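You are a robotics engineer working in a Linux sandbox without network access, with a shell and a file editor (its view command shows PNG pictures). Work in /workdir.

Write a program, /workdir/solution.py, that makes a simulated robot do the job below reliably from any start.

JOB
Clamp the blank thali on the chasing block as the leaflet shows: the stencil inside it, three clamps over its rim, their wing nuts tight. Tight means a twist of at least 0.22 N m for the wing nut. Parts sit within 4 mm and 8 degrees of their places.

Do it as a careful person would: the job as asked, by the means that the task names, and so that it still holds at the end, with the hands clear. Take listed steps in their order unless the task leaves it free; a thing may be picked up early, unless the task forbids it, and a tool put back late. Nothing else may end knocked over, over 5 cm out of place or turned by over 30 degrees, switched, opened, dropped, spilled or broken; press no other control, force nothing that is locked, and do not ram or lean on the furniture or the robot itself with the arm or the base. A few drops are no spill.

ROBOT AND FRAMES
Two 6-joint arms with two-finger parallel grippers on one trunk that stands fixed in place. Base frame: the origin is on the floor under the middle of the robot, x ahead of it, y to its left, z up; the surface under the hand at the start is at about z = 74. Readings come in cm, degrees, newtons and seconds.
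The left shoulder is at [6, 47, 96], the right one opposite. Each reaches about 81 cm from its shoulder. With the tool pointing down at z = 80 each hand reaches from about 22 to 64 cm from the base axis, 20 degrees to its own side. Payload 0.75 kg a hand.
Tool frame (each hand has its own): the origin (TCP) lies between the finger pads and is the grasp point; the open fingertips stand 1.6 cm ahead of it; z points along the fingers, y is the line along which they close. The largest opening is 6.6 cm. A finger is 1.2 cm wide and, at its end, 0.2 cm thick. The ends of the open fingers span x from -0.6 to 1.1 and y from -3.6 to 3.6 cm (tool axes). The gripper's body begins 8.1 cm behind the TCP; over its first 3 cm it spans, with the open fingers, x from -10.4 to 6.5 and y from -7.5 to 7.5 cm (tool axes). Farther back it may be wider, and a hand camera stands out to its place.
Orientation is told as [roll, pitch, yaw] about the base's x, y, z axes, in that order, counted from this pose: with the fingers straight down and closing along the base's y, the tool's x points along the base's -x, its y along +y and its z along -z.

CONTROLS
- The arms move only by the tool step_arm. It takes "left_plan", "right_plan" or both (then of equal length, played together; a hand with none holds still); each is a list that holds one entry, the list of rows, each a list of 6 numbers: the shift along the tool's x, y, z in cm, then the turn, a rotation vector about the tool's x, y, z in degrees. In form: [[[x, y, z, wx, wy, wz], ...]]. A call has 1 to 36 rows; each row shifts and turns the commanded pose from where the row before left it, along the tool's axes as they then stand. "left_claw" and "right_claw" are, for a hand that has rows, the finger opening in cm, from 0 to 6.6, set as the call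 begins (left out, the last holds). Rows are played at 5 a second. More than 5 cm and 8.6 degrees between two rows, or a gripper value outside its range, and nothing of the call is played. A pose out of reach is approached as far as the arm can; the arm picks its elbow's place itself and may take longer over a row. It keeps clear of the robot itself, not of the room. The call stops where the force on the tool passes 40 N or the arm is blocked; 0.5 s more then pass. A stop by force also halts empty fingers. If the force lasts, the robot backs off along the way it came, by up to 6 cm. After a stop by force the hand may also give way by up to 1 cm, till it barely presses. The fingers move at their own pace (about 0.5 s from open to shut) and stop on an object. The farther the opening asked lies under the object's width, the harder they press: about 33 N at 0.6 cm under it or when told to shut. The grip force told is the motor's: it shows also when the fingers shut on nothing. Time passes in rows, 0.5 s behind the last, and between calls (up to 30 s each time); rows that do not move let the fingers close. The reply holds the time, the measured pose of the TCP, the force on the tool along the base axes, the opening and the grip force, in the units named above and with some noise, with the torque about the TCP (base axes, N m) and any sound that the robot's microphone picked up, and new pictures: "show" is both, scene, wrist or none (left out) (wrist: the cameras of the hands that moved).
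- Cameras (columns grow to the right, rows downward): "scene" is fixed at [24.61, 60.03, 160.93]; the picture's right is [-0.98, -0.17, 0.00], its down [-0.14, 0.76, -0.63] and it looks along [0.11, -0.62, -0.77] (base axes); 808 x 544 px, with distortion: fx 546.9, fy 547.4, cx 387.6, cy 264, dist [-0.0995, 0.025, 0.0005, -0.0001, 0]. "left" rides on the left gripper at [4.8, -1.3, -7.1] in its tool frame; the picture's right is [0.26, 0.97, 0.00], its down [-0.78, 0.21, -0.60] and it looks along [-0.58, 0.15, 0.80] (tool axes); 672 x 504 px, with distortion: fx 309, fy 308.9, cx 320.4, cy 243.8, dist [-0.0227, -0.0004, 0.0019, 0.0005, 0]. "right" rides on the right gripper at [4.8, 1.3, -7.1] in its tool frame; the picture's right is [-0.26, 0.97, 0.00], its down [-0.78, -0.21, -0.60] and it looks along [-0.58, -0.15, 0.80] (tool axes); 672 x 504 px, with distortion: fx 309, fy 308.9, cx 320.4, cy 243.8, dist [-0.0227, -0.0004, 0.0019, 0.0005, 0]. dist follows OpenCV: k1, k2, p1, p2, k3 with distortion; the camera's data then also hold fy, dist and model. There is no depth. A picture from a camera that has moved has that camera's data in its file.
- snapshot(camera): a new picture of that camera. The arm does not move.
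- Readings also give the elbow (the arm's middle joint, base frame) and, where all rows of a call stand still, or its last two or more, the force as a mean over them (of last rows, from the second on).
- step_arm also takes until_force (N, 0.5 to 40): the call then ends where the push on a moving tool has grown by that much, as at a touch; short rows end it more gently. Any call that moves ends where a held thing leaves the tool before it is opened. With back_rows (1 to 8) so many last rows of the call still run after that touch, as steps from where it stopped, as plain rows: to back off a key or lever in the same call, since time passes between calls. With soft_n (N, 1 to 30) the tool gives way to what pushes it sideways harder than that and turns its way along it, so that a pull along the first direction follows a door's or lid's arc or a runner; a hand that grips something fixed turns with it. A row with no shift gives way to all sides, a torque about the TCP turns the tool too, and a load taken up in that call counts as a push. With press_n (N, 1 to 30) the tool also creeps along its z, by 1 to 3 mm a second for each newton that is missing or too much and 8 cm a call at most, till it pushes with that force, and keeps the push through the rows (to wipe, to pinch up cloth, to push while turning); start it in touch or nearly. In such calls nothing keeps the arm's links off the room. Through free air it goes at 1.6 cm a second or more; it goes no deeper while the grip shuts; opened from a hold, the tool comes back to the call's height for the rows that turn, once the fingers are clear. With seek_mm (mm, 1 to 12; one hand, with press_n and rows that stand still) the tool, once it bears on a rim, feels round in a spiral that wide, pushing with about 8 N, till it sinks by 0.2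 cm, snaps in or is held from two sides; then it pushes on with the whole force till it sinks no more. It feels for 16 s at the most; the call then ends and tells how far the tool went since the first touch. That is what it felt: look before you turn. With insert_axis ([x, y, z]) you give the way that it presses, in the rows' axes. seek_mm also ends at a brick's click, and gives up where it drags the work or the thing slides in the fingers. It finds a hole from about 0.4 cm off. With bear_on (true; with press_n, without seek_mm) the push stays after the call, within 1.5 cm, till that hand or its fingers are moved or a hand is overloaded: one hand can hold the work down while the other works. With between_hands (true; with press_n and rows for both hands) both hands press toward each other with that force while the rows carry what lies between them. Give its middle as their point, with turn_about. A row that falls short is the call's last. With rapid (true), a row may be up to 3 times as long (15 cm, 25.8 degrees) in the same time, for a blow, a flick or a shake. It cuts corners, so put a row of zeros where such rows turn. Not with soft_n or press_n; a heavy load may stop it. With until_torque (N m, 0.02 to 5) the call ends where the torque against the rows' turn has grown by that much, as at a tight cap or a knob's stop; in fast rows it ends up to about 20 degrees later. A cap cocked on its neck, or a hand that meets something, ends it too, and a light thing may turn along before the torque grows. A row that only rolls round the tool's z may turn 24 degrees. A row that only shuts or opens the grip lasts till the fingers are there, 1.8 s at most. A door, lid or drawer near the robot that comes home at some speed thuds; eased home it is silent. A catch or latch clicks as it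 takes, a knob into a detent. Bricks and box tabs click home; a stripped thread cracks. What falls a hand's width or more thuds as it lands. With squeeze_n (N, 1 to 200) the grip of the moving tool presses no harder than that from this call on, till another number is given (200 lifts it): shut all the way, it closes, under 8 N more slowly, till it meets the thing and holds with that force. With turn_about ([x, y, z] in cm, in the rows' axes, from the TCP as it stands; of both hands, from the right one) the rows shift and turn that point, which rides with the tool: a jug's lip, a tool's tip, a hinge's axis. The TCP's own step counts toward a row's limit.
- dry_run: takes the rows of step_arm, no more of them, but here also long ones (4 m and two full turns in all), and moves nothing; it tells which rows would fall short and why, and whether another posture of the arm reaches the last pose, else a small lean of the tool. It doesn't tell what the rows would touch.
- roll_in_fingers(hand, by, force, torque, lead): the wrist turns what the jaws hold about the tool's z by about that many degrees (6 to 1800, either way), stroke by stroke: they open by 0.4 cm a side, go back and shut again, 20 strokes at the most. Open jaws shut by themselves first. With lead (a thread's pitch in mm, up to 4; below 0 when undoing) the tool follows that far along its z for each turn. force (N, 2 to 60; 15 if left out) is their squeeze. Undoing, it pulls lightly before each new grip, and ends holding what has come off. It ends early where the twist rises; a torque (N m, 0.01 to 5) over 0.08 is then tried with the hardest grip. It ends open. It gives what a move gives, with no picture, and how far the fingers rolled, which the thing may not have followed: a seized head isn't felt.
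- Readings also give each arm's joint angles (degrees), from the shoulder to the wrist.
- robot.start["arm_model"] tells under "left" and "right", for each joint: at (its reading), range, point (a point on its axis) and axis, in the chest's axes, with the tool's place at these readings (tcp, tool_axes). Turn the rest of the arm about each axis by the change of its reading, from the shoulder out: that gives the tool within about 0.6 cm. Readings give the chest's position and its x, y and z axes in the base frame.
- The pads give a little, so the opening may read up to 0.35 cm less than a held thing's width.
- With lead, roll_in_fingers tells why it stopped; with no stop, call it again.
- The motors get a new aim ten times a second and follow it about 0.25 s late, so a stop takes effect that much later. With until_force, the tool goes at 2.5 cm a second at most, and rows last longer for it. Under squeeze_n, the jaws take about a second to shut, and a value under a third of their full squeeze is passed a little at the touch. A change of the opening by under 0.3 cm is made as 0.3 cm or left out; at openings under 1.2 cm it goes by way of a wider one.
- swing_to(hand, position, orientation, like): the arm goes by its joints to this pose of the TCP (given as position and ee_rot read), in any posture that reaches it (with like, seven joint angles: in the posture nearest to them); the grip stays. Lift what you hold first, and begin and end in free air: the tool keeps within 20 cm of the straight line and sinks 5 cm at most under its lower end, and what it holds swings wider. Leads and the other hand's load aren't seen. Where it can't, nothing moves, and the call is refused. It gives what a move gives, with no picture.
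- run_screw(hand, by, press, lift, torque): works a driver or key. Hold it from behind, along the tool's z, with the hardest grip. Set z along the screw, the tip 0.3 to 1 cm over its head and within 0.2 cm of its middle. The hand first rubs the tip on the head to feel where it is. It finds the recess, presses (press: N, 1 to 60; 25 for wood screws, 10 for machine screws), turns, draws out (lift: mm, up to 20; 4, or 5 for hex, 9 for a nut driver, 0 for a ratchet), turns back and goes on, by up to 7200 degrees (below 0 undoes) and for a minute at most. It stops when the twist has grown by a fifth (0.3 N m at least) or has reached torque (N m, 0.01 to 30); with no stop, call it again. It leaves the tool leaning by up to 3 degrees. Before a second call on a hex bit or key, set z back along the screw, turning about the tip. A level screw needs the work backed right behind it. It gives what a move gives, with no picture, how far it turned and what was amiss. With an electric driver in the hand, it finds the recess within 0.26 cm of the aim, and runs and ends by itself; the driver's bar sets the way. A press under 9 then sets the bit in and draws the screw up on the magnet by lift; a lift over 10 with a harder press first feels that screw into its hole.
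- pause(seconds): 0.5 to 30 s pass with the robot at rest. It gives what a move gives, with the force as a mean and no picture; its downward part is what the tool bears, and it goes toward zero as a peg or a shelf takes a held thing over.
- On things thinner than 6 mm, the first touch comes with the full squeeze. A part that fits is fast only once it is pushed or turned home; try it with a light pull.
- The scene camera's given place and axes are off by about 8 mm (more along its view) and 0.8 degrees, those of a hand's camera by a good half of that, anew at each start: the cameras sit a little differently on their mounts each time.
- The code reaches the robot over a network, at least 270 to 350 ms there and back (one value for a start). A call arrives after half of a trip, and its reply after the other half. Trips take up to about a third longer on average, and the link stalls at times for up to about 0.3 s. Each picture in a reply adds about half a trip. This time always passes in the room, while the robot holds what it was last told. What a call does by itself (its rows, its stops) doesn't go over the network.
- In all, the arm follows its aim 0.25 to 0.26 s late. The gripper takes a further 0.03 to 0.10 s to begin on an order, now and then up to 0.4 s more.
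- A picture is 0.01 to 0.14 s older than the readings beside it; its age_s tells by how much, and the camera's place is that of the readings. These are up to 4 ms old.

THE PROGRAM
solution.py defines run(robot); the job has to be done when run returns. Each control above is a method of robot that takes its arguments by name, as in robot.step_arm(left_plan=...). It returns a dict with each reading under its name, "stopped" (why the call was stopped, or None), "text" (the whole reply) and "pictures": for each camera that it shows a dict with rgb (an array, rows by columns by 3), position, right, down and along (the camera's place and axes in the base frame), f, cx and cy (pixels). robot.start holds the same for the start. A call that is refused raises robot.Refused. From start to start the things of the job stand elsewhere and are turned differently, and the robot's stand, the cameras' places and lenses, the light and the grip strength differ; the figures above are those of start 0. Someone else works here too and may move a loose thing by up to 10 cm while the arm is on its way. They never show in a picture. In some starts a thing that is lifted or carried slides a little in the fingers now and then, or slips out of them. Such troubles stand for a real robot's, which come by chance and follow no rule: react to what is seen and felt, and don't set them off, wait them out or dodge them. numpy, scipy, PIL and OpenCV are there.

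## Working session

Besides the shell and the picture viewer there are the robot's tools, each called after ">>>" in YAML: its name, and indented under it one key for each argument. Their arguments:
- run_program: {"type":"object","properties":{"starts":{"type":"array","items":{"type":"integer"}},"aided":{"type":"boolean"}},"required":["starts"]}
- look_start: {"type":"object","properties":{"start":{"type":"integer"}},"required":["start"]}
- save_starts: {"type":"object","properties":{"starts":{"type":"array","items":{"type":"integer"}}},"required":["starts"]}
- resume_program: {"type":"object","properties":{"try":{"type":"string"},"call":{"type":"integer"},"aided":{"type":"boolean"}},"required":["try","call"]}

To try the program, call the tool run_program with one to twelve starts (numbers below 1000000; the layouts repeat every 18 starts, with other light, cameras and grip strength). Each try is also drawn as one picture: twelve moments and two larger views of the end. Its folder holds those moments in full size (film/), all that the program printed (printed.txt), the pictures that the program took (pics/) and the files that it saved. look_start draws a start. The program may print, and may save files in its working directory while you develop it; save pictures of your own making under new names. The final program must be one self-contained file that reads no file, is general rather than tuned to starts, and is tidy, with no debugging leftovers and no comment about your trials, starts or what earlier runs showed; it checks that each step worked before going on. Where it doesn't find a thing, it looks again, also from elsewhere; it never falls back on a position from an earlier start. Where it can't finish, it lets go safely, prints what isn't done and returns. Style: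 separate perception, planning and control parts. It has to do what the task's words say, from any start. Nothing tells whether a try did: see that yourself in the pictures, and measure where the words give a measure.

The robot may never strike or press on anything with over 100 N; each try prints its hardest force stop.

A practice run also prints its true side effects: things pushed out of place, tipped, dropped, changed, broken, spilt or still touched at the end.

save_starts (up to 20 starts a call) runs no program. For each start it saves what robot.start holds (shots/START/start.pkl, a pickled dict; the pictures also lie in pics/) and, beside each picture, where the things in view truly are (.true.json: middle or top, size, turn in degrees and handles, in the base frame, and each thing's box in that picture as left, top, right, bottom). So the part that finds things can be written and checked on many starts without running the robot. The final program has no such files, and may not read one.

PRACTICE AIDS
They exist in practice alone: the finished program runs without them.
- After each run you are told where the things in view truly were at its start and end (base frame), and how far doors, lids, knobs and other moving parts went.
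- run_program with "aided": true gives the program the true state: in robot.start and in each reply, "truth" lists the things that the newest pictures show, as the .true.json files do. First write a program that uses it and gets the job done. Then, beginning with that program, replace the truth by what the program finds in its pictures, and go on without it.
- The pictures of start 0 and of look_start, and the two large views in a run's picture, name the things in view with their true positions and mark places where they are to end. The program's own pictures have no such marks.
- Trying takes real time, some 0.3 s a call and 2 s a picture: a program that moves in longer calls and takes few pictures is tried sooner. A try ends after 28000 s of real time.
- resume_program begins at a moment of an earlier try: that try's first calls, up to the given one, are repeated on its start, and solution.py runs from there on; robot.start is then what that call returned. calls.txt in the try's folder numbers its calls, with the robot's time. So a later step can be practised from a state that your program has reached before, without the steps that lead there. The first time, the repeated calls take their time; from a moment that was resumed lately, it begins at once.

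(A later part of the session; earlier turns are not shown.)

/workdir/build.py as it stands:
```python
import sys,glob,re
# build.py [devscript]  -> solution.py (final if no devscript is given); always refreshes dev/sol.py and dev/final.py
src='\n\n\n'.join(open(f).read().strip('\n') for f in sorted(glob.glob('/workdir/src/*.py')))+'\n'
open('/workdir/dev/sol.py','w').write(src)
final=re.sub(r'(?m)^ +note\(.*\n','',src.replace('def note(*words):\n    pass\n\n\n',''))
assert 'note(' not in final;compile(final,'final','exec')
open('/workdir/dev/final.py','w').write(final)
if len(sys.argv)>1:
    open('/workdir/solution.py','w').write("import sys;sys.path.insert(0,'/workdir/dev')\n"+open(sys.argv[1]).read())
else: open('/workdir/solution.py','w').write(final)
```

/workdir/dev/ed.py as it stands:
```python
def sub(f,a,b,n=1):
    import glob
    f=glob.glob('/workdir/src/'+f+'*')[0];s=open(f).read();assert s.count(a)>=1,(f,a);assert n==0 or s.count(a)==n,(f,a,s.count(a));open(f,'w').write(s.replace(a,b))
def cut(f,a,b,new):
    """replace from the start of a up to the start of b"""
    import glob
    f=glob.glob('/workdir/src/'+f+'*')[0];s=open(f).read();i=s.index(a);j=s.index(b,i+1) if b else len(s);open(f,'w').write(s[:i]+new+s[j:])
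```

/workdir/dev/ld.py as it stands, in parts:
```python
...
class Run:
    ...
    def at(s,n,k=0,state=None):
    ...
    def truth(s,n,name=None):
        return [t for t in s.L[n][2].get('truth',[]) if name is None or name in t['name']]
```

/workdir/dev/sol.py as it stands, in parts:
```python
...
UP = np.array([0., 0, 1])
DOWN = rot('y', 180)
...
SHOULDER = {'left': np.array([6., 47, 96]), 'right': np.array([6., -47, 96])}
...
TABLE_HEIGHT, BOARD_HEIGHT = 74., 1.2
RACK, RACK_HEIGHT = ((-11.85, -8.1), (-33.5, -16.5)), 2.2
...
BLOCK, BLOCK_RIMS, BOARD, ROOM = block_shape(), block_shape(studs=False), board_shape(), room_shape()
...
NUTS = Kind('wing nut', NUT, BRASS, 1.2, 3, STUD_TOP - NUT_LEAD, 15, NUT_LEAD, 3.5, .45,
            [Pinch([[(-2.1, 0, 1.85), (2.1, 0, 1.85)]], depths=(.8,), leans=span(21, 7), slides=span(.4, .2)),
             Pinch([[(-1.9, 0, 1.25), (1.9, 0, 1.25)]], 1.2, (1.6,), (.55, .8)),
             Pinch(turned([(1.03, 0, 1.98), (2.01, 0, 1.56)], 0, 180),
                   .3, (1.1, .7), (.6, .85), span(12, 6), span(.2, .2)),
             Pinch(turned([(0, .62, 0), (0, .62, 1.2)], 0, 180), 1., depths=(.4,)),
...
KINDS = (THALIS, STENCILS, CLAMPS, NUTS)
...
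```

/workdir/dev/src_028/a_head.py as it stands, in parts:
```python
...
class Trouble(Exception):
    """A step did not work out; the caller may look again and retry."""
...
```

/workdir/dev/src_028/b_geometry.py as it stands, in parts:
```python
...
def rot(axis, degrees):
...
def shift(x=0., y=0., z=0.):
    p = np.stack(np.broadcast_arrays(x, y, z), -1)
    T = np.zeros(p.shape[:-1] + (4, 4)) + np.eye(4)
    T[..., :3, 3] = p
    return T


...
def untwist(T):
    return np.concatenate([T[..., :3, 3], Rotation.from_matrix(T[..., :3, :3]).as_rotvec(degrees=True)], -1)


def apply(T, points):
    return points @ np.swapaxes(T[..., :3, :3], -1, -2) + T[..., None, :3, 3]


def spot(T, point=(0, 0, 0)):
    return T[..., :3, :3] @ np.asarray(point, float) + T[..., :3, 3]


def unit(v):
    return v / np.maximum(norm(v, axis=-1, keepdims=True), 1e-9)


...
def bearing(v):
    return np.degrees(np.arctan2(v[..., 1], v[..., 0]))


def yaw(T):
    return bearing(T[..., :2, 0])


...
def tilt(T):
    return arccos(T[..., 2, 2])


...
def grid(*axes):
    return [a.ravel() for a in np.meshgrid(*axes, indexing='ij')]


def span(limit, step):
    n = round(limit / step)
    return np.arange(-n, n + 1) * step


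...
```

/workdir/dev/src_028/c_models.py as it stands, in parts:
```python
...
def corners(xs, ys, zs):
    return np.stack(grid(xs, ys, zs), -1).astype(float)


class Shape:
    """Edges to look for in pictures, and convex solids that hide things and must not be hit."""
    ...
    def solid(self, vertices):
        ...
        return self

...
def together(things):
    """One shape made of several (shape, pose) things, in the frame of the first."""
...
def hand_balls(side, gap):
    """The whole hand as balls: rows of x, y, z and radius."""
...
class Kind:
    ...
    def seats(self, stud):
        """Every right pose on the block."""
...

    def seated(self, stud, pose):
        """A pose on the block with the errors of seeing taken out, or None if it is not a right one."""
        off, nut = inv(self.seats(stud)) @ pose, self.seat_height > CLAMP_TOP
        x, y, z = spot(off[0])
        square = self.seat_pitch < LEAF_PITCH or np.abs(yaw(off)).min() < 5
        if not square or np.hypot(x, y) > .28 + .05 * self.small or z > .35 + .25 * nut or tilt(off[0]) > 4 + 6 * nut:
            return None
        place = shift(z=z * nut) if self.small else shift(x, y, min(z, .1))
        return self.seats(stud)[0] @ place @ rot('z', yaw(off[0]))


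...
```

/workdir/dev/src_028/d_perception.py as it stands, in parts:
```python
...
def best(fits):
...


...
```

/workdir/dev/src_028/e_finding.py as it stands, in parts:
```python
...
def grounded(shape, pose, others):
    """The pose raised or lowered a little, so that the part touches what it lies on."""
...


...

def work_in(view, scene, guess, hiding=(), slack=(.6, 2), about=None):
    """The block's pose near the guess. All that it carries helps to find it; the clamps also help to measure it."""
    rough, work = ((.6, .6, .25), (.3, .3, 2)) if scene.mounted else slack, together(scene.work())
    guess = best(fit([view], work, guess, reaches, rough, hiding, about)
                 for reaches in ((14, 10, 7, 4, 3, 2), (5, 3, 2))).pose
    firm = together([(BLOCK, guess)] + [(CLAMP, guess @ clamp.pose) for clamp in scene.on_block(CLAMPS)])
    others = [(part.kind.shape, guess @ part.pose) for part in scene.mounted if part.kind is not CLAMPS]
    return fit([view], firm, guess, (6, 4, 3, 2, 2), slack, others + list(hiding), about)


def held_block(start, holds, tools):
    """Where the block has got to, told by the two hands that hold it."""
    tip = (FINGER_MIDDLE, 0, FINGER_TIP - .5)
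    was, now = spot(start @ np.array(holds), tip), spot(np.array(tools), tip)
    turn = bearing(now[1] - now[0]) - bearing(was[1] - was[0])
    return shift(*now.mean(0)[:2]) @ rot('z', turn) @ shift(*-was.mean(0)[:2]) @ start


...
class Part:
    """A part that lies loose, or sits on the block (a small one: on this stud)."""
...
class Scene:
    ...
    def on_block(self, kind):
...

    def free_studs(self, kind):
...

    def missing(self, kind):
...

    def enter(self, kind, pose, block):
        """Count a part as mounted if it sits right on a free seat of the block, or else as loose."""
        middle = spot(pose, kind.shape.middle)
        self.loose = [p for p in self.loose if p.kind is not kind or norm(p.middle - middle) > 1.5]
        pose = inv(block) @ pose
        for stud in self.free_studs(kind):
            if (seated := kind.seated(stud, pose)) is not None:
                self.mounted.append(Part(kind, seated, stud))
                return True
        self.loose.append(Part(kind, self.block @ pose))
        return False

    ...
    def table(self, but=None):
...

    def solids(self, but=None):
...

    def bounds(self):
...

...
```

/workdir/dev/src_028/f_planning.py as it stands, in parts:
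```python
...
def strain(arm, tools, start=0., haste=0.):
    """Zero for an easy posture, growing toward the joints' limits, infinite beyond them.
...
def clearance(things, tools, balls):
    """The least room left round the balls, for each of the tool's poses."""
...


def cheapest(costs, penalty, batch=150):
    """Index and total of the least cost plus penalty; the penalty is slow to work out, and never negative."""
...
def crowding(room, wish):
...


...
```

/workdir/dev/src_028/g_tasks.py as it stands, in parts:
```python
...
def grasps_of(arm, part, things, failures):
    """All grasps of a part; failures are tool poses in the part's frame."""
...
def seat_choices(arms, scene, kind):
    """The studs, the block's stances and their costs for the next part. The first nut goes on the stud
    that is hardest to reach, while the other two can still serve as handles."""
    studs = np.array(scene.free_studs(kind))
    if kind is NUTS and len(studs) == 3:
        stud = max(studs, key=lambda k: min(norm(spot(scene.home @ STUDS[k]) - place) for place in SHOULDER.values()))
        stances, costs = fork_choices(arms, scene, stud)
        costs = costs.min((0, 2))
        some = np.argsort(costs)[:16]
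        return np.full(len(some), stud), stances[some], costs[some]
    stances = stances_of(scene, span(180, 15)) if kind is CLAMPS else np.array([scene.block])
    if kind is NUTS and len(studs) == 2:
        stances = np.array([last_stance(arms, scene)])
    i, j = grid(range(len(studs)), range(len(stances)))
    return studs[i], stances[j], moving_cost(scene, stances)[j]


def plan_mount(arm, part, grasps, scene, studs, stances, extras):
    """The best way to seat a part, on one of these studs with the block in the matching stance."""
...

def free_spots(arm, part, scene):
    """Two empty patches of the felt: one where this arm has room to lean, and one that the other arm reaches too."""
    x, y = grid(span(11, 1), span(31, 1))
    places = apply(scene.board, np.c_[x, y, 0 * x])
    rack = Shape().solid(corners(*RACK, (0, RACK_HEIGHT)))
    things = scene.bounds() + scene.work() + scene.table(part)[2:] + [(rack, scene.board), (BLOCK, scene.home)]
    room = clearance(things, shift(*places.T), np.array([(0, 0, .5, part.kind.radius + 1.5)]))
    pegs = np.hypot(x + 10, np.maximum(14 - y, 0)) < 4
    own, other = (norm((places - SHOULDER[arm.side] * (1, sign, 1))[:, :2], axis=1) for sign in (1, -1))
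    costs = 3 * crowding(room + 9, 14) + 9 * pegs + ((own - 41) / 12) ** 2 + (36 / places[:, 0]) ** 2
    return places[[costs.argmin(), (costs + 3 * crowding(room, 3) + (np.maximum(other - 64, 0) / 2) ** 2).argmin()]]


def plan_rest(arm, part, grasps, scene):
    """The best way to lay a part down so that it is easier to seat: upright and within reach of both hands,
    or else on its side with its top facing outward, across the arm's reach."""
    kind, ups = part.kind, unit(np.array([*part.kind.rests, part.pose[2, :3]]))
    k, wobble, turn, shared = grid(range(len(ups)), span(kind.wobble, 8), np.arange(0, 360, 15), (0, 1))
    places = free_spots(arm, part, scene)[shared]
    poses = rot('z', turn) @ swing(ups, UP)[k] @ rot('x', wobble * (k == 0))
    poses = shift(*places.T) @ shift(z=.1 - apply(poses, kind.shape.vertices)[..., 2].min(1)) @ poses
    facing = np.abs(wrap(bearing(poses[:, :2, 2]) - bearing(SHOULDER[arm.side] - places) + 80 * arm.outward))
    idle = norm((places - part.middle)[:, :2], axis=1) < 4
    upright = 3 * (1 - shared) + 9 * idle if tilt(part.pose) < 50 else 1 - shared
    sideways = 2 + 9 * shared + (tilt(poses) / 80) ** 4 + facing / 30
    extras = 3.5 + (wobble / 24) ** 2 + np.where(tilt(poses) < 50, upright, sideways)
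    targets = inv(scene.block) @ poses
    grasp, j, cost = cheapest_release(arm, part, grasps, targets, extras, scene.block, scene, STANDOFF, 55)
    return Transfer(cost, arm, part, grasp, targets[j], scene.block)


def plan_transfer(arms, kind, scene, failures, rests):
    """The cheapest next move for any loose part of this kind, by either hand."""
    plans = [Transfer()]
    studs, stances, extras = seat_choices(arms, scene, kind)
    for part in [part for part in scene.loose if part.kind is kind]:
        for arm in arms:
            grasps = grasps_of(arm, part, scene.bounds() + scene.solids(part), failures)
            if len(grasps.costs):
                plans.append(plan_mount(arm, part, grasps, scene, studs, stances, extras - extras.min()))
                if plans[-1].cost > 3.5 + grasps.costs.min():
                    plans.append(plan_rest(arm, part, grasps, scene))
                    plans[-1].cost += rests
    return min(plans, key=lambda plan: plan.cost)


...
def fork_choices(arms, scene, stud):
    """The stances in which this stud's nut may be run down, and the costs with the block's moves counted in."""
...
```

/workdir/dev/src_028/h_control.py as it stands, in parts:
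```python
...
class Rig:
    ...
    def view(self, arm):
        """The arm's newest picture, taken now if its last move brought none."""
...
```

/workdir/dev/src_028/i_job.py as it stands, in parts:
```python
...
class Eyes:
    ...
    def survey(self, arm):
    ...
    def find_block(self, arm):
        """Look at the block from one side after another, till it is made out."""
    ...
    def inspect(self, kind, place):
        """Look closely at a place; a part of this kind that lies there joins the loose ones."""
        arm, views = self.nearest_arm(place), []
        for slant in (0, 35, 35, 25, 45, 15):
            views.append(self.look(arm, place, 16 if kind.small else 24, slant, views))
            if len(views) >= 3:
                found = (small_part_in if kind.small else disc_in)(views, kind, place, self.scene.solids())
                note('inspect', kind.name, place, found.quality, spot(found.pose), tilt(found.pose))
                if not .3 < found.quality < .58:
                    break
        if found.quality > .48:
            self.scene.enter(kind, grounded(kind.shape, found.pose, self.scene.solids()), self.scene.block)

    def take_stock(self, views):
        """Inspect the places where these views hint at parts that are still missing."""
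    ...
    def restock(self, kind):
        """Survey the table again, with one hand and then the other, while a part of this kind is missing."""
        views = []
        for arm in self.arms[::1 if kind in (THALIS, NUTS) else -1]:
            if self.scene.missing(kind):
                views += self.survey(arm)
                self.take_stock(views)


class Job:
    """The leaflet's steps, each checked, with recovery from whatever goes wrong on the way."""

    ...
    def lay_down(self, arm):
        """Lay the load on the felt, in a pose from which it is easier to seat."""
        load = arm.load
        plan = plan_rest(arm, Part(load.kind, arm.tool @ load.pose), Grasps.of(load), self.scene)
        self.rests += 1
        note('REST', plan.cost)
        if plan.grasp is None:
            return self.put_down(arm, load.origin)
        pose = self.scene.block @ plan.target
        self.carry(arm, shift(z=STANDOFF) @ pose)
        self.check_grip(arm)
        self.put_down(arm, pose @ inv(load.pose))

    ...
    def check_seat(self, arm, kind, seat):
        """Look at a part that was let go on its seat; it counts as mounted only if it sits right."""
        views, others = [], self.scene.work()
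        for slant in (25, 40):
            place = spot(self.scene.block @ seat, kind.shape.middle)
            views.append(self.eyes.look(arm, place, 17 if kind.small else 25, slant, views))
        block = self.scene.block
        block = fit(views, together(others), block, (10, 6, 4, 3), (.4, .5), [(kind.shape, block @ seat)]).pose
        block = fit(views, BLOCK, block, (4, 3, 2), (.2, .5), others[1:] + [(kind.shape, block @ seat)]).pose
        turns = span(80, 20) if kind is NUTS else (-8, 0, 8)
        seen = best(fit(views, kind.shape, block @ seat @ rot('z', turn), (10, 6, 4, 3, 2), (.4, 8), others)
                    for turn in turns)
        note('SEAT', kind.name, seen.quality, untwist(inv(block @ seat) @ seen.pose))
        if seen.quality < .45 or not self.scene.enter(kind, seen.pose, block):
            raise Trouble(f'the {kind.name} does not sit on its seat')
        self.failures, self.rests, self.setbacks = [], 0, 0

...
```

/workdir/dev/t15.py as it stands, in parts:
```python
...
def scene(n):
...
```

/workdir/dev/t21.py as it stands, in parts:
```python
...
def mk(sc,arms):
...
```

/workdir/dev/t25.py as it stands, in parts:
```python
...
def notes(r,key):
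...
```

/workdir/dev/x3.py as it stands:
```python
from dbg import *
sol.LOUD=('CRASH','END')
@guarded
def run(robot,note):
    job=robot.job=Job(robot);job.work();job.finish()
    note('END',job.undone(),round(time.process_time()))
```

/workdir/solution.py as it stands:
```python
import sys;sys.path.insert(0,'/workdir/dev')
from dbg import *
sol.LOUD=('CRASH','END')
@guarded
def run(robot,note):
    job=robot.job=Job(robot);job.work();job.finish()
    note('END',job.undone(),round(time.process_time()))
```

```bash
cd /workdir/dev && cat > t39.py <<'E'
from t25 import *
def work_new(view, scene, guess, hiding=(), slack=(.6, 2), about=None):
    rough, work = ((.6, .6, .25), (.3, .3, 2)) if scene.mounted else slack, together(scene.work())
    guess = best(fit([view], work, guess, reaches, rough, hiding, about)
                 for reaches in ((14, 10, 7, 4, 3, 2), (5, 3, 2))).pose
    others = [(part.kind.shape, guess @ part.pose) for part in scene.mounted if part.kind is not CLAMPS] + list(hiding)
    firm = [(BLOCK, guess)]
    for pose in [guess @ clamp.pose for clamp in scene.on_block(CLAMPS)]:
        seen = fit([view], CLAMP, pose, (9, 6, 4, 3), ((.15, .15, .1), (.2, .2, 4)), others).pose
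        firm.append((CLAMP, pose @ rot('z', yaw(inv(pose) @ seen))))
    return fit([view], together(firm), guess, (6, 4, 3, 2, 2), slack, others, about),guess
R=[]
for g in sys.argv[1:]:
    r=Run(g)
    for l in notes(r,'block'):
        n=int(l[0]);j=r.at(n,k=0);sc=j.scene
        if not sc.on_block(CLAMPS):continue
        arm=[a for a in j.arms if a.picture is not None][0];v=j.rig.view(arm)
        o=work_in(v,sc,sc.block,arm.carried);w,gs=work_new(v,sc,sc.block,arm.carried)
        tb=r.truth(n,'chasing block');tb=[t for t in tb if t['name']=='chasing block']
        a,b=(untwist(inv(sc.block)@f.pose) for f in (o,w))
        R.append([o.quality,w.quality,o.count,norm(a[:2]),norm(b[:2]),abs(a[5]),abs(b[5]),norm(a[3:5]),norm(b[3:5])])
        if abs(a[5]-b[5])>1.2 or abs(o.quality-w.quality)>.1:print(g,n,f'old {o.quality:.2f} {o.count}',a[[0,1,5]],f'new {w.quality:.2f}',b[[0,1,5]],'rough',untwist(inv(sc.block)@gs)[[0,1,5]],flush=True)
R=np.array(R);print(len(R),R.mean(0),np.percentile(R,95,axis=0))
E
(python3 t39.py 029_start115 029_start120 029_start123 > /tmp/o1 2>&1 &) ; python3 t39.py 029_start119 029_start124 027_start5 > /tmp/o2 2>&1; sleep 5; cat /tmp/o1 /tmp/o2
```

```text
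029_start115 432 old 0.43 99 [ 0.47 -0.42 -2.38] new 0.75 [ 0.11 -0.34  0.84] rough [-0.07 -0.06 -0.21]
029_start115 435 old 0.77 153 [ 1.13 -1.1  -7.05] new 0.79 [ 0.24 -0.59 -0.94] rough [-0.09 -0.05 -0.3 ]
029_start123 221 old 0.72 190 [ 0.18 -0.03 -1.44] new 0.77 [ 0.16 -0.15  0.63] rough [ 0.15 -0.2   0.36]
029_start123 266 old 0.57 428 [-0.21  0.13 -0.61] new 0.69 [-0.23  0.15 -0.34] rough [-0.22  0.13 -0.44]
029_start123 269 old 0.57 368 [-0.13 -0.07 -0.11] new 0.70 [-0.12 -0.06 -0.02] rough [-0.11 -0.07 -0.07]
029_start123 287 old 0.66 145 [ 0.01  0.06 -2.16] new 0.70 [ 0.03 -0.04 -0.28] rough [ 0.05 -0.07 -0.12]
029_start123 612 old 0.59 296 [ 0.05 -0.08  0.16] new 0.69 [ 0.03 -0.11  0.46] rough [ 0.06 -0.06  0.07]
116 [  0.71   0.73 305.45   0.15   0.14   0.42   0.35   0.51   0.46] [  0.85   0.85 557.5    0.46   0.38   1.61   1.03   1.09   1.01]
029_start119 200 old 0.20 283 [-0.43 -0.01  2.32] new 0.40 [-0.37 -0.02  2.54] rough [-0.29 -0.03  1.86]
029_start119 470 old 0.55 319 [-0.05 -0.02  0.01] new 0.71 [-0.09 -0.08 -0.01] rough [-0.12 -0.08  0.05]
029_start119 680 old 0.69 105 [-0.37 -0.08 -2.02] new 0.76 [-0.02 -0.04 -0.17] rough [-0.   -0.06 -0.02]
029_start119 682 old 0.67 113 [-0.37 -0.07 -1.81] new 0.73 [ 0.02 -0.03 -0.03] rough [-0.04 -0.05  0.07]
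029_start119 693 old 0.74 173 [-0.05  0.15 -2.7 ] new 0.70 [ 0.03  0.1  -0.4 ] rough [ 0.02  0.06 -0.08]
127 [  0.7    0.71 295.19   0.13   0.12   0.43   0.35   0.51   0.42] [  0.8    0.81 608.     0.38   0.3    1.75   1.26   1.47   0.94]
```

```bash
cd /workdir/dev && cat > e_tmp.py <<'E'
from ed import *
cut('e','def work_in(','def held_block(','''def work_in(view, scene, guess, hiding=(), slack=(.6, 2), about=None):
    """The block's pose near the guess. All that it carries helps to find it; the clamps, which may have
    turned a little on their studs, also help to measure it."""
    rough, work = ((.6, .6, .25), (.3, .3, 2)) if scene.mounted else slack, together(scene.work())
    guess = best(fit([view], work, guess, reaches, rough, hiding, about)
                 for reaches in ((14, 10, 7, 4, 3, 2), (5, 3, 2))).pose
    others = [(part.kind.shape, guess @ part.pose) for part in scene.mounted if part.kind is not CLAMPS] + list(hiding)
    firm = [(BLOCK, guess)]
    for pose in [guess @ clamp.pose for clamp in scene.on_block(CLAMPS)]:
        seen = fit([view], CLAMP, pose, (9, 6, 4, 3), ((.15, .15, .1), (.2, .2, 4)), others).pose
        firm.append((CLAMP, pose @ rot('z', yaw(inv(pose) @ seen))))
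    return fit([view], together(firm), guess, (6, 4, 3, 2, 2), slack, others, about)


''')
sub('e','''        """Count a part as mounted if it sits right on a free seat of the block, or else as loose."""
        middle = spot(pose, kind.shape.middle)
''','''        """Count a part as mounted if it sits right on a free seat of the block, or else as loose,
        unless it is one of the mounted ones. Tell whether a seat has been filled."""
        middle = spot(pose, kind.shape.middle)
        if any(norm(spot(block, part.middle) - middle) < 1.8 for part in self.on_block(kind)):
            return False
''')
sub('c','''        if not square or np.hypot(x, y) > .28 + .05 * self.small or z > .35 + .25 * nut or tilt(off[0]) > 4 + 6 * nut:
''','''        play = .9 if nut else .28 + .05 * self.small
        if not square or np.hypot(x, y) > play or z > .35 + .25 * nut or tilt(off[0]) > 4 + 6 * nut:
''')
sub('i','''        """Look closely at a place; a part of this kind that lies there joins the loose ones."""
''','''        """Look closely at a place, and enter a part of this kind that is there; tell whether it fills a seat."""
''')
sub('i','''        if found.quality > .48:
            self.scene.enter(kind, grounded(kind.shape, found.pose, self.scene.solids()), self.scene.block)
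''','''        pose = grounded(kind.shape, found.pose, self.scene.solids())
        return found.quality > .48 and self.scene.enter(kind, pose, self.scene.block)
''')
sub('i','''        """Survey the table again, with one hand and then the other, while a part of this kind is missing."""
''','''        """While a part of this kind is missing, survey the table with either hand, then look at the free seats."""
''')
sub('i','''                views += self.survey(arm)
                self.take_stock(views)
''','''                views += self.survey(arm)
                self.take_stock(views)
        for stud in self.scene.free_studs(kind):
            if self.scene.missing(kind):
                self.inspect(kind, spot(self.scene.block @ kind.seats(stud)[0], kind.shape.middle))
''')
sub('i','''        if seen.quality < .45 or not self.scene.enter(kind, seen.pose, block):
            raise Trouble(f'the {kind.name} does not sit on its seat')
''','''        if seen.quality < .45:
            self.eyes.find_block(arm)
            seated = self.eyes.inspect(kind, place)
        else:
            seated = self.scene.enter(kind, seen.pose, block)
        if not seated:
            raise Trouble(f'the {kind.name} does not sit on its seat')
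''')
E
python3 e_tmp.py; sed -n 1,60p ../src/b_geometry.py
```

```text
# ======================================================================================
# Geometry and kinematics (poses are 4 x 4 matrices; most functions also take stacks)
# ======================================================================================

def rot(axis, degrees):
    a = np.radians(degrees)
    i, j = {'x': (1, 2), 'y': (2, 0), 'z': (0, 1)}[axis]
    T = np.zeros(np.shape(a) + (4, 4)) + np.eye(4)
    T[..., i, i] = T[..., j, j] = np.cos(a)
    T[..., j, i], T[..., i, j] = np.sin(a), -np.sin(a)
    return T


def shift(x=0., y=0., z=0.):
    p = np.stack(np.broadcast_arrays(x, y, z), -1)
    T = np.zeros(p.shape[:-1] + (4, 4)) + np.eye(4)
    T[..., :3, 3] = p
    return T


def frame(R, p):
    T = shift(*np.moveaxis(np.asarray(p, float), -1, 0)) + np.zeros(np.shape(R)[:-2] + (4, 4))
    T[..., :3, :3] = R
    return T


def twist(x):
    """Pose from a shift and a rotation vector."""
    x = np.asarray(x, float)
    return frame(Rotation.from_rotvec(x[..., 3:], degrees=True).as_matrix(), x[..., :3])


def untwist(T):
    return np.concatenate([T[..., :3, 3], Rotation.from_matrix(T[..., :3, :3]).as_rotvec(degrees=True)], -1)


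def apply(T, points):
    return points @ np.swapaxes(T[..., :3, :3], -1, -2) + T[..., None, :3, 3]


def spot(T, point=(0, 0, 0)):
    return T[..., :3, :3] @ np.asarray(point, float) + T[..., :3, 3]


def unit(v):
    return v / np.maximum(norm(v, axis=-1, keepdims=True), 1e-9)


def wrap(angle, period=360):
    return (angle + period / 2) % period - period / 2


def bearing(v):
    return np.degrees(np.arctan2(v[..., 1], v[..., 0]))


def yaw(T):
    return bearing(T[..., :2, 0])
```

```bash
cd /workdir/dev && cat > e_tmp.py <<'E'
from ed import *
sub('g','''        stances, costs = fork_choices(arms, scene, stud)
        costs = costs.min((0, 2))
        some = np.argsort(costs)[:16]
        return np.full(len(some), stud), stances[some], costs[some]
''','''        stances, costs = fork_choices(arms, scene, stud)
        some = np.unique(np.argsort(costs.min(2))[:, :10])
        return np.full(len(some), stud), stances[some], costs.min((0, 2))[some]
''')
cut('g','def free_spots(','def plan_rest(','''def free_spots(arm, part, scene):
    """Two empty patches of the felt, or of the table before it: one where this arm has room to lean,
    and one that the other arm reaches too. A part that already stands upright is to go somewhere else."""
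    x, y = grid(np.r_[-30:-18, -11:12], span(31, 1))
    places = apply(scene.board, np.c_[x, y, -BOARD_HEIGHT * (x < -15)])
    rack = Shape().solid(corners(*RACK, (0, RACK_HEIGHT)))
    things = scene.bounds() + scene.work() + scene.table(part)[2:] + [(rack, scene.board), (BLOCK, scene.home)]
    room = clearance(things, shift(*places.T), np.array([(0, 0, .5, part.kind.radius + 1.5)]))
    pegs = np.hypot(x + 10, np.maximum(14 - y, 0)) < 4
    idle = (norm((places - part.middle)[:, :2], axis=1) < 4) & (tilt(part.pose) < 50)
    own, other = (norm((places - SHOULDER[arm.side] * (1, sign, 1))[:, :2], axis=1) for sign in (1, -1))
    costs = 3 * crowding(room + 9, 14) + 9 * (pegs | idle) + ((own - 41) / 12) ** 2 + (36 / places[:, 0]) ** 2
    costs += crowding(places[:, 0] - 23, 4) + (x < -15)
    return places[[costs.argmin(), (costs + 3 * crowding(room, 3) + (np.maximum(other - 62, 0) / 2) ** 2).argmin()]]


''')
sub('g','''    idle = norm((places - part.middle)[:, :2], axis=1) < 4
    upright = 3 * (1 - shared) + 9 * idle if tilt(part.pose) < 50 else 1 - shared
''','''    upright = (1 - shared) * (3 if tilt(part.pose) < 50 else 1)
''')
E
python3 e_tmp.py; cd .. && python3 build.py dev/x3.py && cd dev && cat > t34.py <<'E'
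from t21 import *
for n in sys.argv[1:]:
    sc,arms,run=scene(n);arms=mk(sc,arms)
    for kind in KINDS[:3]:
        for k,q in enumerate([q for q in sc.loose if q.kind is kind]):
            sc.loose.remove(q);st=sc.free_studs(kind)[0];sc.mounted.append(Part(kind,kind.seats(st)[0],st))
    st,sn,ex=seat_choices(arms,sc,NUTS)
    part=sc.loose[0]
    S=[free_spots(a,part,sc) for a in arms]
    o=f'{n} block {spot(sc.block)[:2].round()} board {spot(sc.board)[:2].round()} own {S[0][0][:2].round()} shared {S[0][1].round()} {S[1][1][:2].round()}'
    for yw in (30,):
        P=Part(NUTS,shift(*S[0][1])@rot('z',yw));c=[]
        for a in arms:
            G=grasps_of(a,P,sc.bounds()+sc.work()+sc.table()[:2],[])
            c.append(plan_mount(a,P,G,sc,st,sn,ex-ex.min()).cost if len(G.costs) else 99)
            o+=f' | {a.side[0]} pick {min([99,*G.costs]):.1f} mount {min(c[-1],99):.1f}'
    print(o,flush=True)
E
(python3 t34.py 12 14 18 19 20 21 22 23 24 > /tmp/o1 2>&1 &) ; python3 t34.py 25 26 27 28 29 31 33 34 35 > /tmp/o2 2>&1; sleep 8; cat /tmp/o1 /tmp/o2
```

```text
12 block [57. -1.] board [57. -1.] own [51. 30.] shared [33.  9. 74.] [34. -9.] | l pick 0.0 mount 0.6 | r pick 0.4 mount 0.6
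14 block [43. -7.] board [42. -7.] own [43. 24.] shared [36.  9. 75.] [23. -9.] | l pick 0.0 mount 0.7 | r pick 0.6 mount 1.4
18 block [41. -2.] board [40. -2.] own [45. 29.] shared [ 29. -15.  75.] [ 29. -14.] | l pick 99.0 mount 99.0 | r pick 0.9 mount 1.1
19 block [41. -7.] board [41. -7.] own [44. 24.] shared [35.  9. 75.] [35.  9.] | l pick 0.0 mount 0.6 | r pick 0.5 mount 1.1
20 block [52. -5.] board [51. -5.] own [46. 26.] shared [30. 10. 74.] [ 30. -10.] | l pick 0.0 mount 0.6 | r pick 0.3 mount 0.5
21 block [52. -6.] board [51. -6.] own [48. 25.] shared [31. 10. 74.] [ 30. -10.] | l pick 0.0 mount 0.7 | r pick 0.3 mount 0.6
22 block [53. -5.] board [52. -5.] own [46. 26.] shared [31.  9. 74.] [31. -8.] | l pick 0.0 mount 0.4 | r pick 0.3 mount 0.5
23 block [51. -4.] board [50. -3.] own [47. 28.] shared [30. 10. 74.] [ 29. -11.] | l pick 0.0 mount 0.6 | r pick 0.3 mount 0.5
24 block [47. -0.] board [47. -0.] own [46. 31.] shared [28.  8. 74.] [26. -1.] | l pick 0.0 mount 0.2 | r pick 0.1 mount 0.2
25 block [ 39. -11.] board [ 42. -10.] own [42. 21.] shared [35.  8. 75.] [35.  6.] | l pick 0.0 mount 0.3 | r pick 0.5 mount 1.0
26 block [52. -7.] board [52. -7.] own [47. 24.] shared [29. 11. 74.] [ 30. -10.] | l pick 0.0 mount 1.8 | r pick 0.3 mount 0.5
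27 block [38. -6.] board [37. -6.] own [44. 25.] shared [31. 10. 75.] [31. 10.] | l pick 0.0 mount 0.7 | r pick 0.6 mount 1.2
28 block [ 42. -10.] board [ 42. -11.] own [44. 20.] shared [36.  7. 75.] [36.  5.] | l pick 0.0 mount 1.2 | r pick 0.5 mount 0.7
29 block [52. -5.] board [52. -5.] own [46. 26.] shared [31. 10. 74.] [ 31. -10.] | l pick 0.0 mount 2.3 | r pick 0.4 mount 0.6
31 block [38. -4.] board [41. -4.] own [45. 27.] shared [36. 12. 75.] [37. 13.] | l pick 0.2 mount 0.4 | r pick 99.0 mount 99.0
33 block [47. -0.] board [46. -0.] own [47. 31.] shared [26. 10. 74.] [ 27. -11.] | l pick 0.0 mount 0.2 | r pick 0.2 mount 0.4
34 block [46. -0.] board [45. -0.] own [45. 29.] shared [26.  9. 74.] [ 26. -11.] | l pick 0.0 mount 0.2 | r pick 0.1 mount 0.3
35 block [52. -4.] board [52. -4.] own [46. 27.] shared [29. 11. 74.] [ 30. -10.] | l pick 0.0 mount 0.9 | r pick 0.3 mount 0.6
```

```bash
cd /workdir/dev && cat > e_tmp.py <<'E'
from ed import *
cut('g','def free_spots(','    k, wobble, turn, shared','''def reach_costs(arm, places, things):
    """How hard it is to reach down to each place, leaning toward the shoulder as far as need be."""
    lean, roll = grid(np.arange(0, 49, 12), np.arange(0, 360, 90))
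    above = shift(*(places + 2.6 * UP).T) @ rot('z', bearing(SHOULDER[arm.side] - places))
    tools = above[:, None] @ rot('y', lean) @ DOWN @ rot('z', roll)
    room = clearance(things, tools, hand_balls(arm.side, 5.)[::2])
    return (strain(arm, tools) + (lean / 36) ** 2 + crowding(room, 1.5)).min(1)


def free_spots(arm, arms, part, scene):
    """Two empty patches of the felt, or of the table before it: one where this arm has room to lean,
    and one that both arms reach. A part that already stands upright is to go somewhere else."""
    x, y = grid(np.r_[-30:-18, -11:12], span(31, 1))
    places = apply(scene.board, np.c_[x, y, -BOARD_HEIGHT * (x < -15)])
    rack = Shape().solid(corners(*RACK, (0, RACK_HEIGHT)))
    things = scene.bounds() + scene.work() + scene.table(part)[2:] + [(rack, scene.board), (BLOCK, scene.home)]
    room = clearance(things, shift(*places.T), np.array([(0, 0, .5, part.kind.radius + 1.5)]))
    pegs = np.hypot(x + 10, np.maximum(14 - y, 0)) < 4
    idle = (norm((places - part.middle)[:, :2], axis=1) < 4) & (tilt(part.pose) < 50)
    reach = {side: norm((places - place)[:, :2], axis=1) for side, place in SHOULDER.items()}
    costs = 3 * crowding(room + 9, 14) + 9 * (pegs | idle) + ((reach[arm.side] - 41) / 12) ** 2
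    costs += (36 / places[:, 0]) ** 2 + crowding(places[:, 0] - 23, 4) + (x < -15)
    far = (np.maximum(np.maximum(*reach.values()) - 60, 0) / 4) ** 2
    shared, _ = cheapest(costs + far + 3 * crowding(room, 3),
                         lambda some: sum(reach_costs(each, places[some], things) for each in arms), 50)
    return places[[costs.argmin(), costs.argmin() if shared is None else shared]]


def plan_rest(arm, arms, part, grasps, scene):
    """The best way to lay a part down so that it is easier to seat: upright and within reach of both hands,
    or else on its side with its top facing outward, across the arm's reach."""
    kind, ups = part.kind, unit(np.array([*part.kind.rests, part.pose[2, :3]]))
''')
sub('g','places = free_spots(arm, part, scene)[shared]','places = free_spots(arm, arms, part, scene)[shared]')
sub('g','plan_rest(arm, part, grasps, scene))','plan_rest(arm, arms, part, grasps, scene))')
sub('i','plan_rest(arm, Part(','plan_rest(arm, self.arms, Part(')
E
python3 e_tmp.py; cd .. && python3 build.py dev/x3.py && cd dev && sed -i 's/S=\[free_spots(a,part,sc) for a in arms\]/t0=time.time();S=[free_spots(a,arms,part,sc) for a in arms];t0=time.time()-t0/; s/    print(o,flush=True)/    print(o,round(t0,1),flush=True)/' t34.py
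(python3 t34.py 12 14 18 19 20 21 22 23 24 > /tmp/o1 2>&1 &) ; python3 t34.py 25 26 27 28 29 31 33 34 35 > /tmp/o2 2>&1; sleep 8; cat /tmp/o1 /tmp/o2
```

```text
12 block [57. -1.] board [57. -1.] own [51. 30.] shared [32.  7. 74.] [32. -8.] | l pick 0.0 mount 0.6 | r pick 0.2 mount 0.4 0.3
14 block [43. -7.] board [42. -7.] own [43. 24.] shared [23.  3. 74.] [23. -5.] | l pick 0.3 mount 1.1 | r pick 0.2 mount 0.4 1.1
18 block [41. -2.] board [40. -2.] own [45. 29.] shared [30. 12. 75.] [30. 12.] | l pick 0.0 mount 0.3 | r pick 0.5 mount 1.1 2.5
19 block [41. -7.] board [41. -7.] own [44. 24.] shared [35. 12. 75.] [35. 12.] | l pick 0.0 mount 0.6 | r pick 0.8 mount 1.5 1.3
20 block [52. -5.] board [51. -5.] own [46. 26.] shared [30.  8. 74.] [30. -8.] | l pick 0.0 mount 0.5 | r pick 0.1 mount 0.4 0.5
21 block [52. -6.] board [51. -6.] own [48. 25.] shared [31.  8. 74.] [30. -8.] | l pick 0.0 mount 0.7 | r pick 0.2 mount 0.4 0.5
22 block [53. -5.] board [52. -5.] own [46. 26.] shared [31.  8. 74.] [31. -7.] | l pick 0.0 mount 0.4 | r pick 0.2 mount 0.4 0.6
23 block [51. -4.] board [50. -3.] own [47. 28.] shared [30.  8. 74.] [29. -9.] | l pick 0.0 mount 0.5 | r pick 0.2 mount 0.4 0.5
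24 block [47. -0.] board [47. -0.] own [46. 31.] shared [28.  8. 74.] [26. -1.] | l pick 0.0 mount 0.2 | r pick 0.1 mount 0.2 0.7
25 block [ 39. -11.] board [ 42. -10.] own [42. 21.] shared [35.  7. 75.] [35.  7.] | l pick 0.0 mount 0.3 | r pick 0.3 mount 0.4 1.4
26 block [52. -7.] board [52. -7.] own [47. 24.] shared [27.  7. 74.] [30. -8.] | l pick 0.0 mount 1.7 | r pick 0.0 mount 0.2 0.4
27 block [38. -6.] board [37. -6.] own [44. 25.] shared [31. 13. 75.] [31. 13.] | l pick 0.0 mount 0.8 | r pick 0.7 mount 1.3 1.3
28 block [ 42. -10.] board [ 42. -11.] own [44. 20.] shared [36.  9. 75.] [37.  7.] | l pick 0.0 mount 1.2 | r pick 0.5 mount 1.1 1.4
29 block [52. -5.] board [52. -5.] own [46. 26.] shared [31.  8. 74.] [29. -9.] | l pick 0.0 mount 2.3 | r pick 0.2 mount 0.4 0.5
31 block [38. -4.] board [41. -4.] own [45. 27.] shared [45. 27. 75.] [ 47. -35.] | l pick 0.0 mount 0.2 | r pick 99.0 mount 99.0 10.0
33 block [47. -0.] board [46. -0.] own [47. 31.] shared [26.  9. 74.] [26. -5.] | l pick 0.0 mount 0.2 | r pick 0.1 mount 0.3 0.8
34 block [46. -0.] board [45. -0.] own [45. 29.] shared [26.  9. 74.] [26. -9.] | l pick 0.0 mount 0.2 | r pick 0.1 mount 0.3 0.5
35 block [52. -4.] board [52. -4.] own [46. 27.] shared [28.  9. 74.] [31. -8.] | l pick 0.0 mount 0.9 | r pick 0.1 mount 0.3 0.2
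```

```bash
cd /workdir/dev && python3 - <<'E'
from ed import *
sub('g','crowding(places[:, 0] - 23, 4)','2 * crowding(places[:, 0] - 21, 6)')
E
cd .. && python3 build.py dev/x3.py && cd dev && python3 t34.py 31 14 18 19; (python3 t21.py 0 > /tmp/o1 2>&1 &) ; timeout 500 python3 t21.py 1 > /tmp/o2 2>&1; cat /tmp/o1 /tmp/o2
```

```text
31 block [38. -4.] board [41. -4.] own [45. 27.] shared [22. 11. 74.] [22. 11.] | l pick 0.6 mount 1.0 | r pick 27.9 mount 28.3 0.9
14 block [43. -7.] board [42. -7.] own [43. 24.] shared [23.  3. 74.] [23. -5.] | l pick 0.3 mount 1.1 | r pick 0.2 mount 0.4 0.4
18 block [41. -2.] board [40. -2.] own [45. 29.] shared [30. 12. 75.] [30. 12.] | l pick 0.0 mount 0.3 | r pick 0.5 mount 1.1 1.1
19 block [41. -7.] board [41. -7.] own [44. 24.] shared [22.  6. 74.] [22. -7.] | l pick 0.6 mount 1.4 | r pick 1.0 mount 1.6 0.7
12 [57. -1.] 0 | r0.4/12 l1.5/9 ~32~40~40~40(0,0,-90) r0.8/35 | ~40(-4,3,-96) l3.3/48[r10] l5.1/54R[32,7] ~40~32(-2,0,0) l0.2/10[l6] l9.4/16Rs[51,30] l2.6/40[r4] 107
18 [41. -2.] -2 | r0.8/16 r1.7/18 ~24(0,-0,-60) r1.0/28 | l6.1/51R[45,29] l1.2/41[r0] ~24(0,-0,-0) l7.0/56[l0] l11.2/35Rs[45,29] l1.5/42[r0] 110
20 [52. -5.] 0 | r0.3/7 ~24(-0,0,45) r0.6/2 ~32~40(-0,0,-75) r0.8/18 | ~32~32~24~40(-4,3,96) l4.5/73[l2] ~32(-1,1,0) l5.7/43[l4] l7.1/53R[29,9] r0.2/12[r0] 91
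22 [53. -5.] -0 | r0.4/16 ~24(0,0,45) r0.7/18 ~32~40~40(-0,0,-75) r0.9/36 | ~24(-4,3,-84) l5.2/50[r0] ~32(-1,1,0) r4.1/55[r0] l7.1/50R[30,8] l0.2/12[l6] 124
14 [43. -7.] -1 | r0.7/16 r1.1/12 r8.4/18Rs[48,-38] ~32(-0,0,90) r2.0/42 | l0.5/18[l4] ~32(0,0,0) l7.2/59[l0] l8.9/43[r0] 69
19 [41. -7.] 0 | r0.9/16 r1.1/13 ~24(0,-0,-60) r1.5/25 | l5.3/47R[35,11] r1.9/29[r0] ~24(0,0,-0) l6.1/77[l0] l8.7/7Rs[44,24] l3.7/53[r0] 114
21 [52. -6.] -1 | r0.4/2 ~24(0,0,45) r0.4/5 ~32~40(-0,0,105) r1.9/39 | ~32(-4,3,96) l4.2/73[l4] ~32(-1,1,0) l4.3/41[l6] l9.5/6Rs[46,25] l3.2/41[r0] 81
23 [51. -4.] -2 | r0.8/8 ~24~40(0,-0,-75) r0.7/18 ~24~40(0,-0,150) r0.7/28 | ~24(-2,3,96) l4.1/62[l2] ~32(0,0,5) l5.4/45R[30,7] l0.2/12[l4] l5.6/54[r0] 147
```

```bash
cd /workdir/dev && pkill -f t21.py; python3 - <<'E'
from ed import *
sub('g','2 * crowding(places[:, 0] - 21, 6)','2 * crowding(places[:, 0] - 23, 4)')
E
cd .. && python3 build.py dev/x3.py && cat /tmp/o1 /tmp/o2 | tail -3 | cut -c1-250
```

```text
19 [41. -7.] 0 | r0.9/16 r1.1/13 ~24(0,-0,-60) r1.5/25 | l5.3/47R[35,11] r1.9/29[r0] ~24(0,0,-0) l6.1/77[l0] l8.7/7Rs[44,24] l3.7/53[r0] 114
21 [52. -6.] -1 | r0.4/2 ~24(0,0,45) r0.4/5 ~32~40(-0,0,105) r1.9/39 | ~32(-4,3,96) l4.2/73[l4] ~32(-1,1,0) l4.3/41[l6] l9.5/6Rs[46,25] l3.2/41[r0] 81
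23 [51. -4.] -2 | r0.8/8 ~24~40(0,-0,-75) r0.7/18 ~24~40(0,-0,150) r0.7/28 | ~24(-2,3,96) l4.1/62[l2] ~32(0,0,5) l5.4/45R[30,7] l0.2/12[l4] l5.6/54[r0] 147
```

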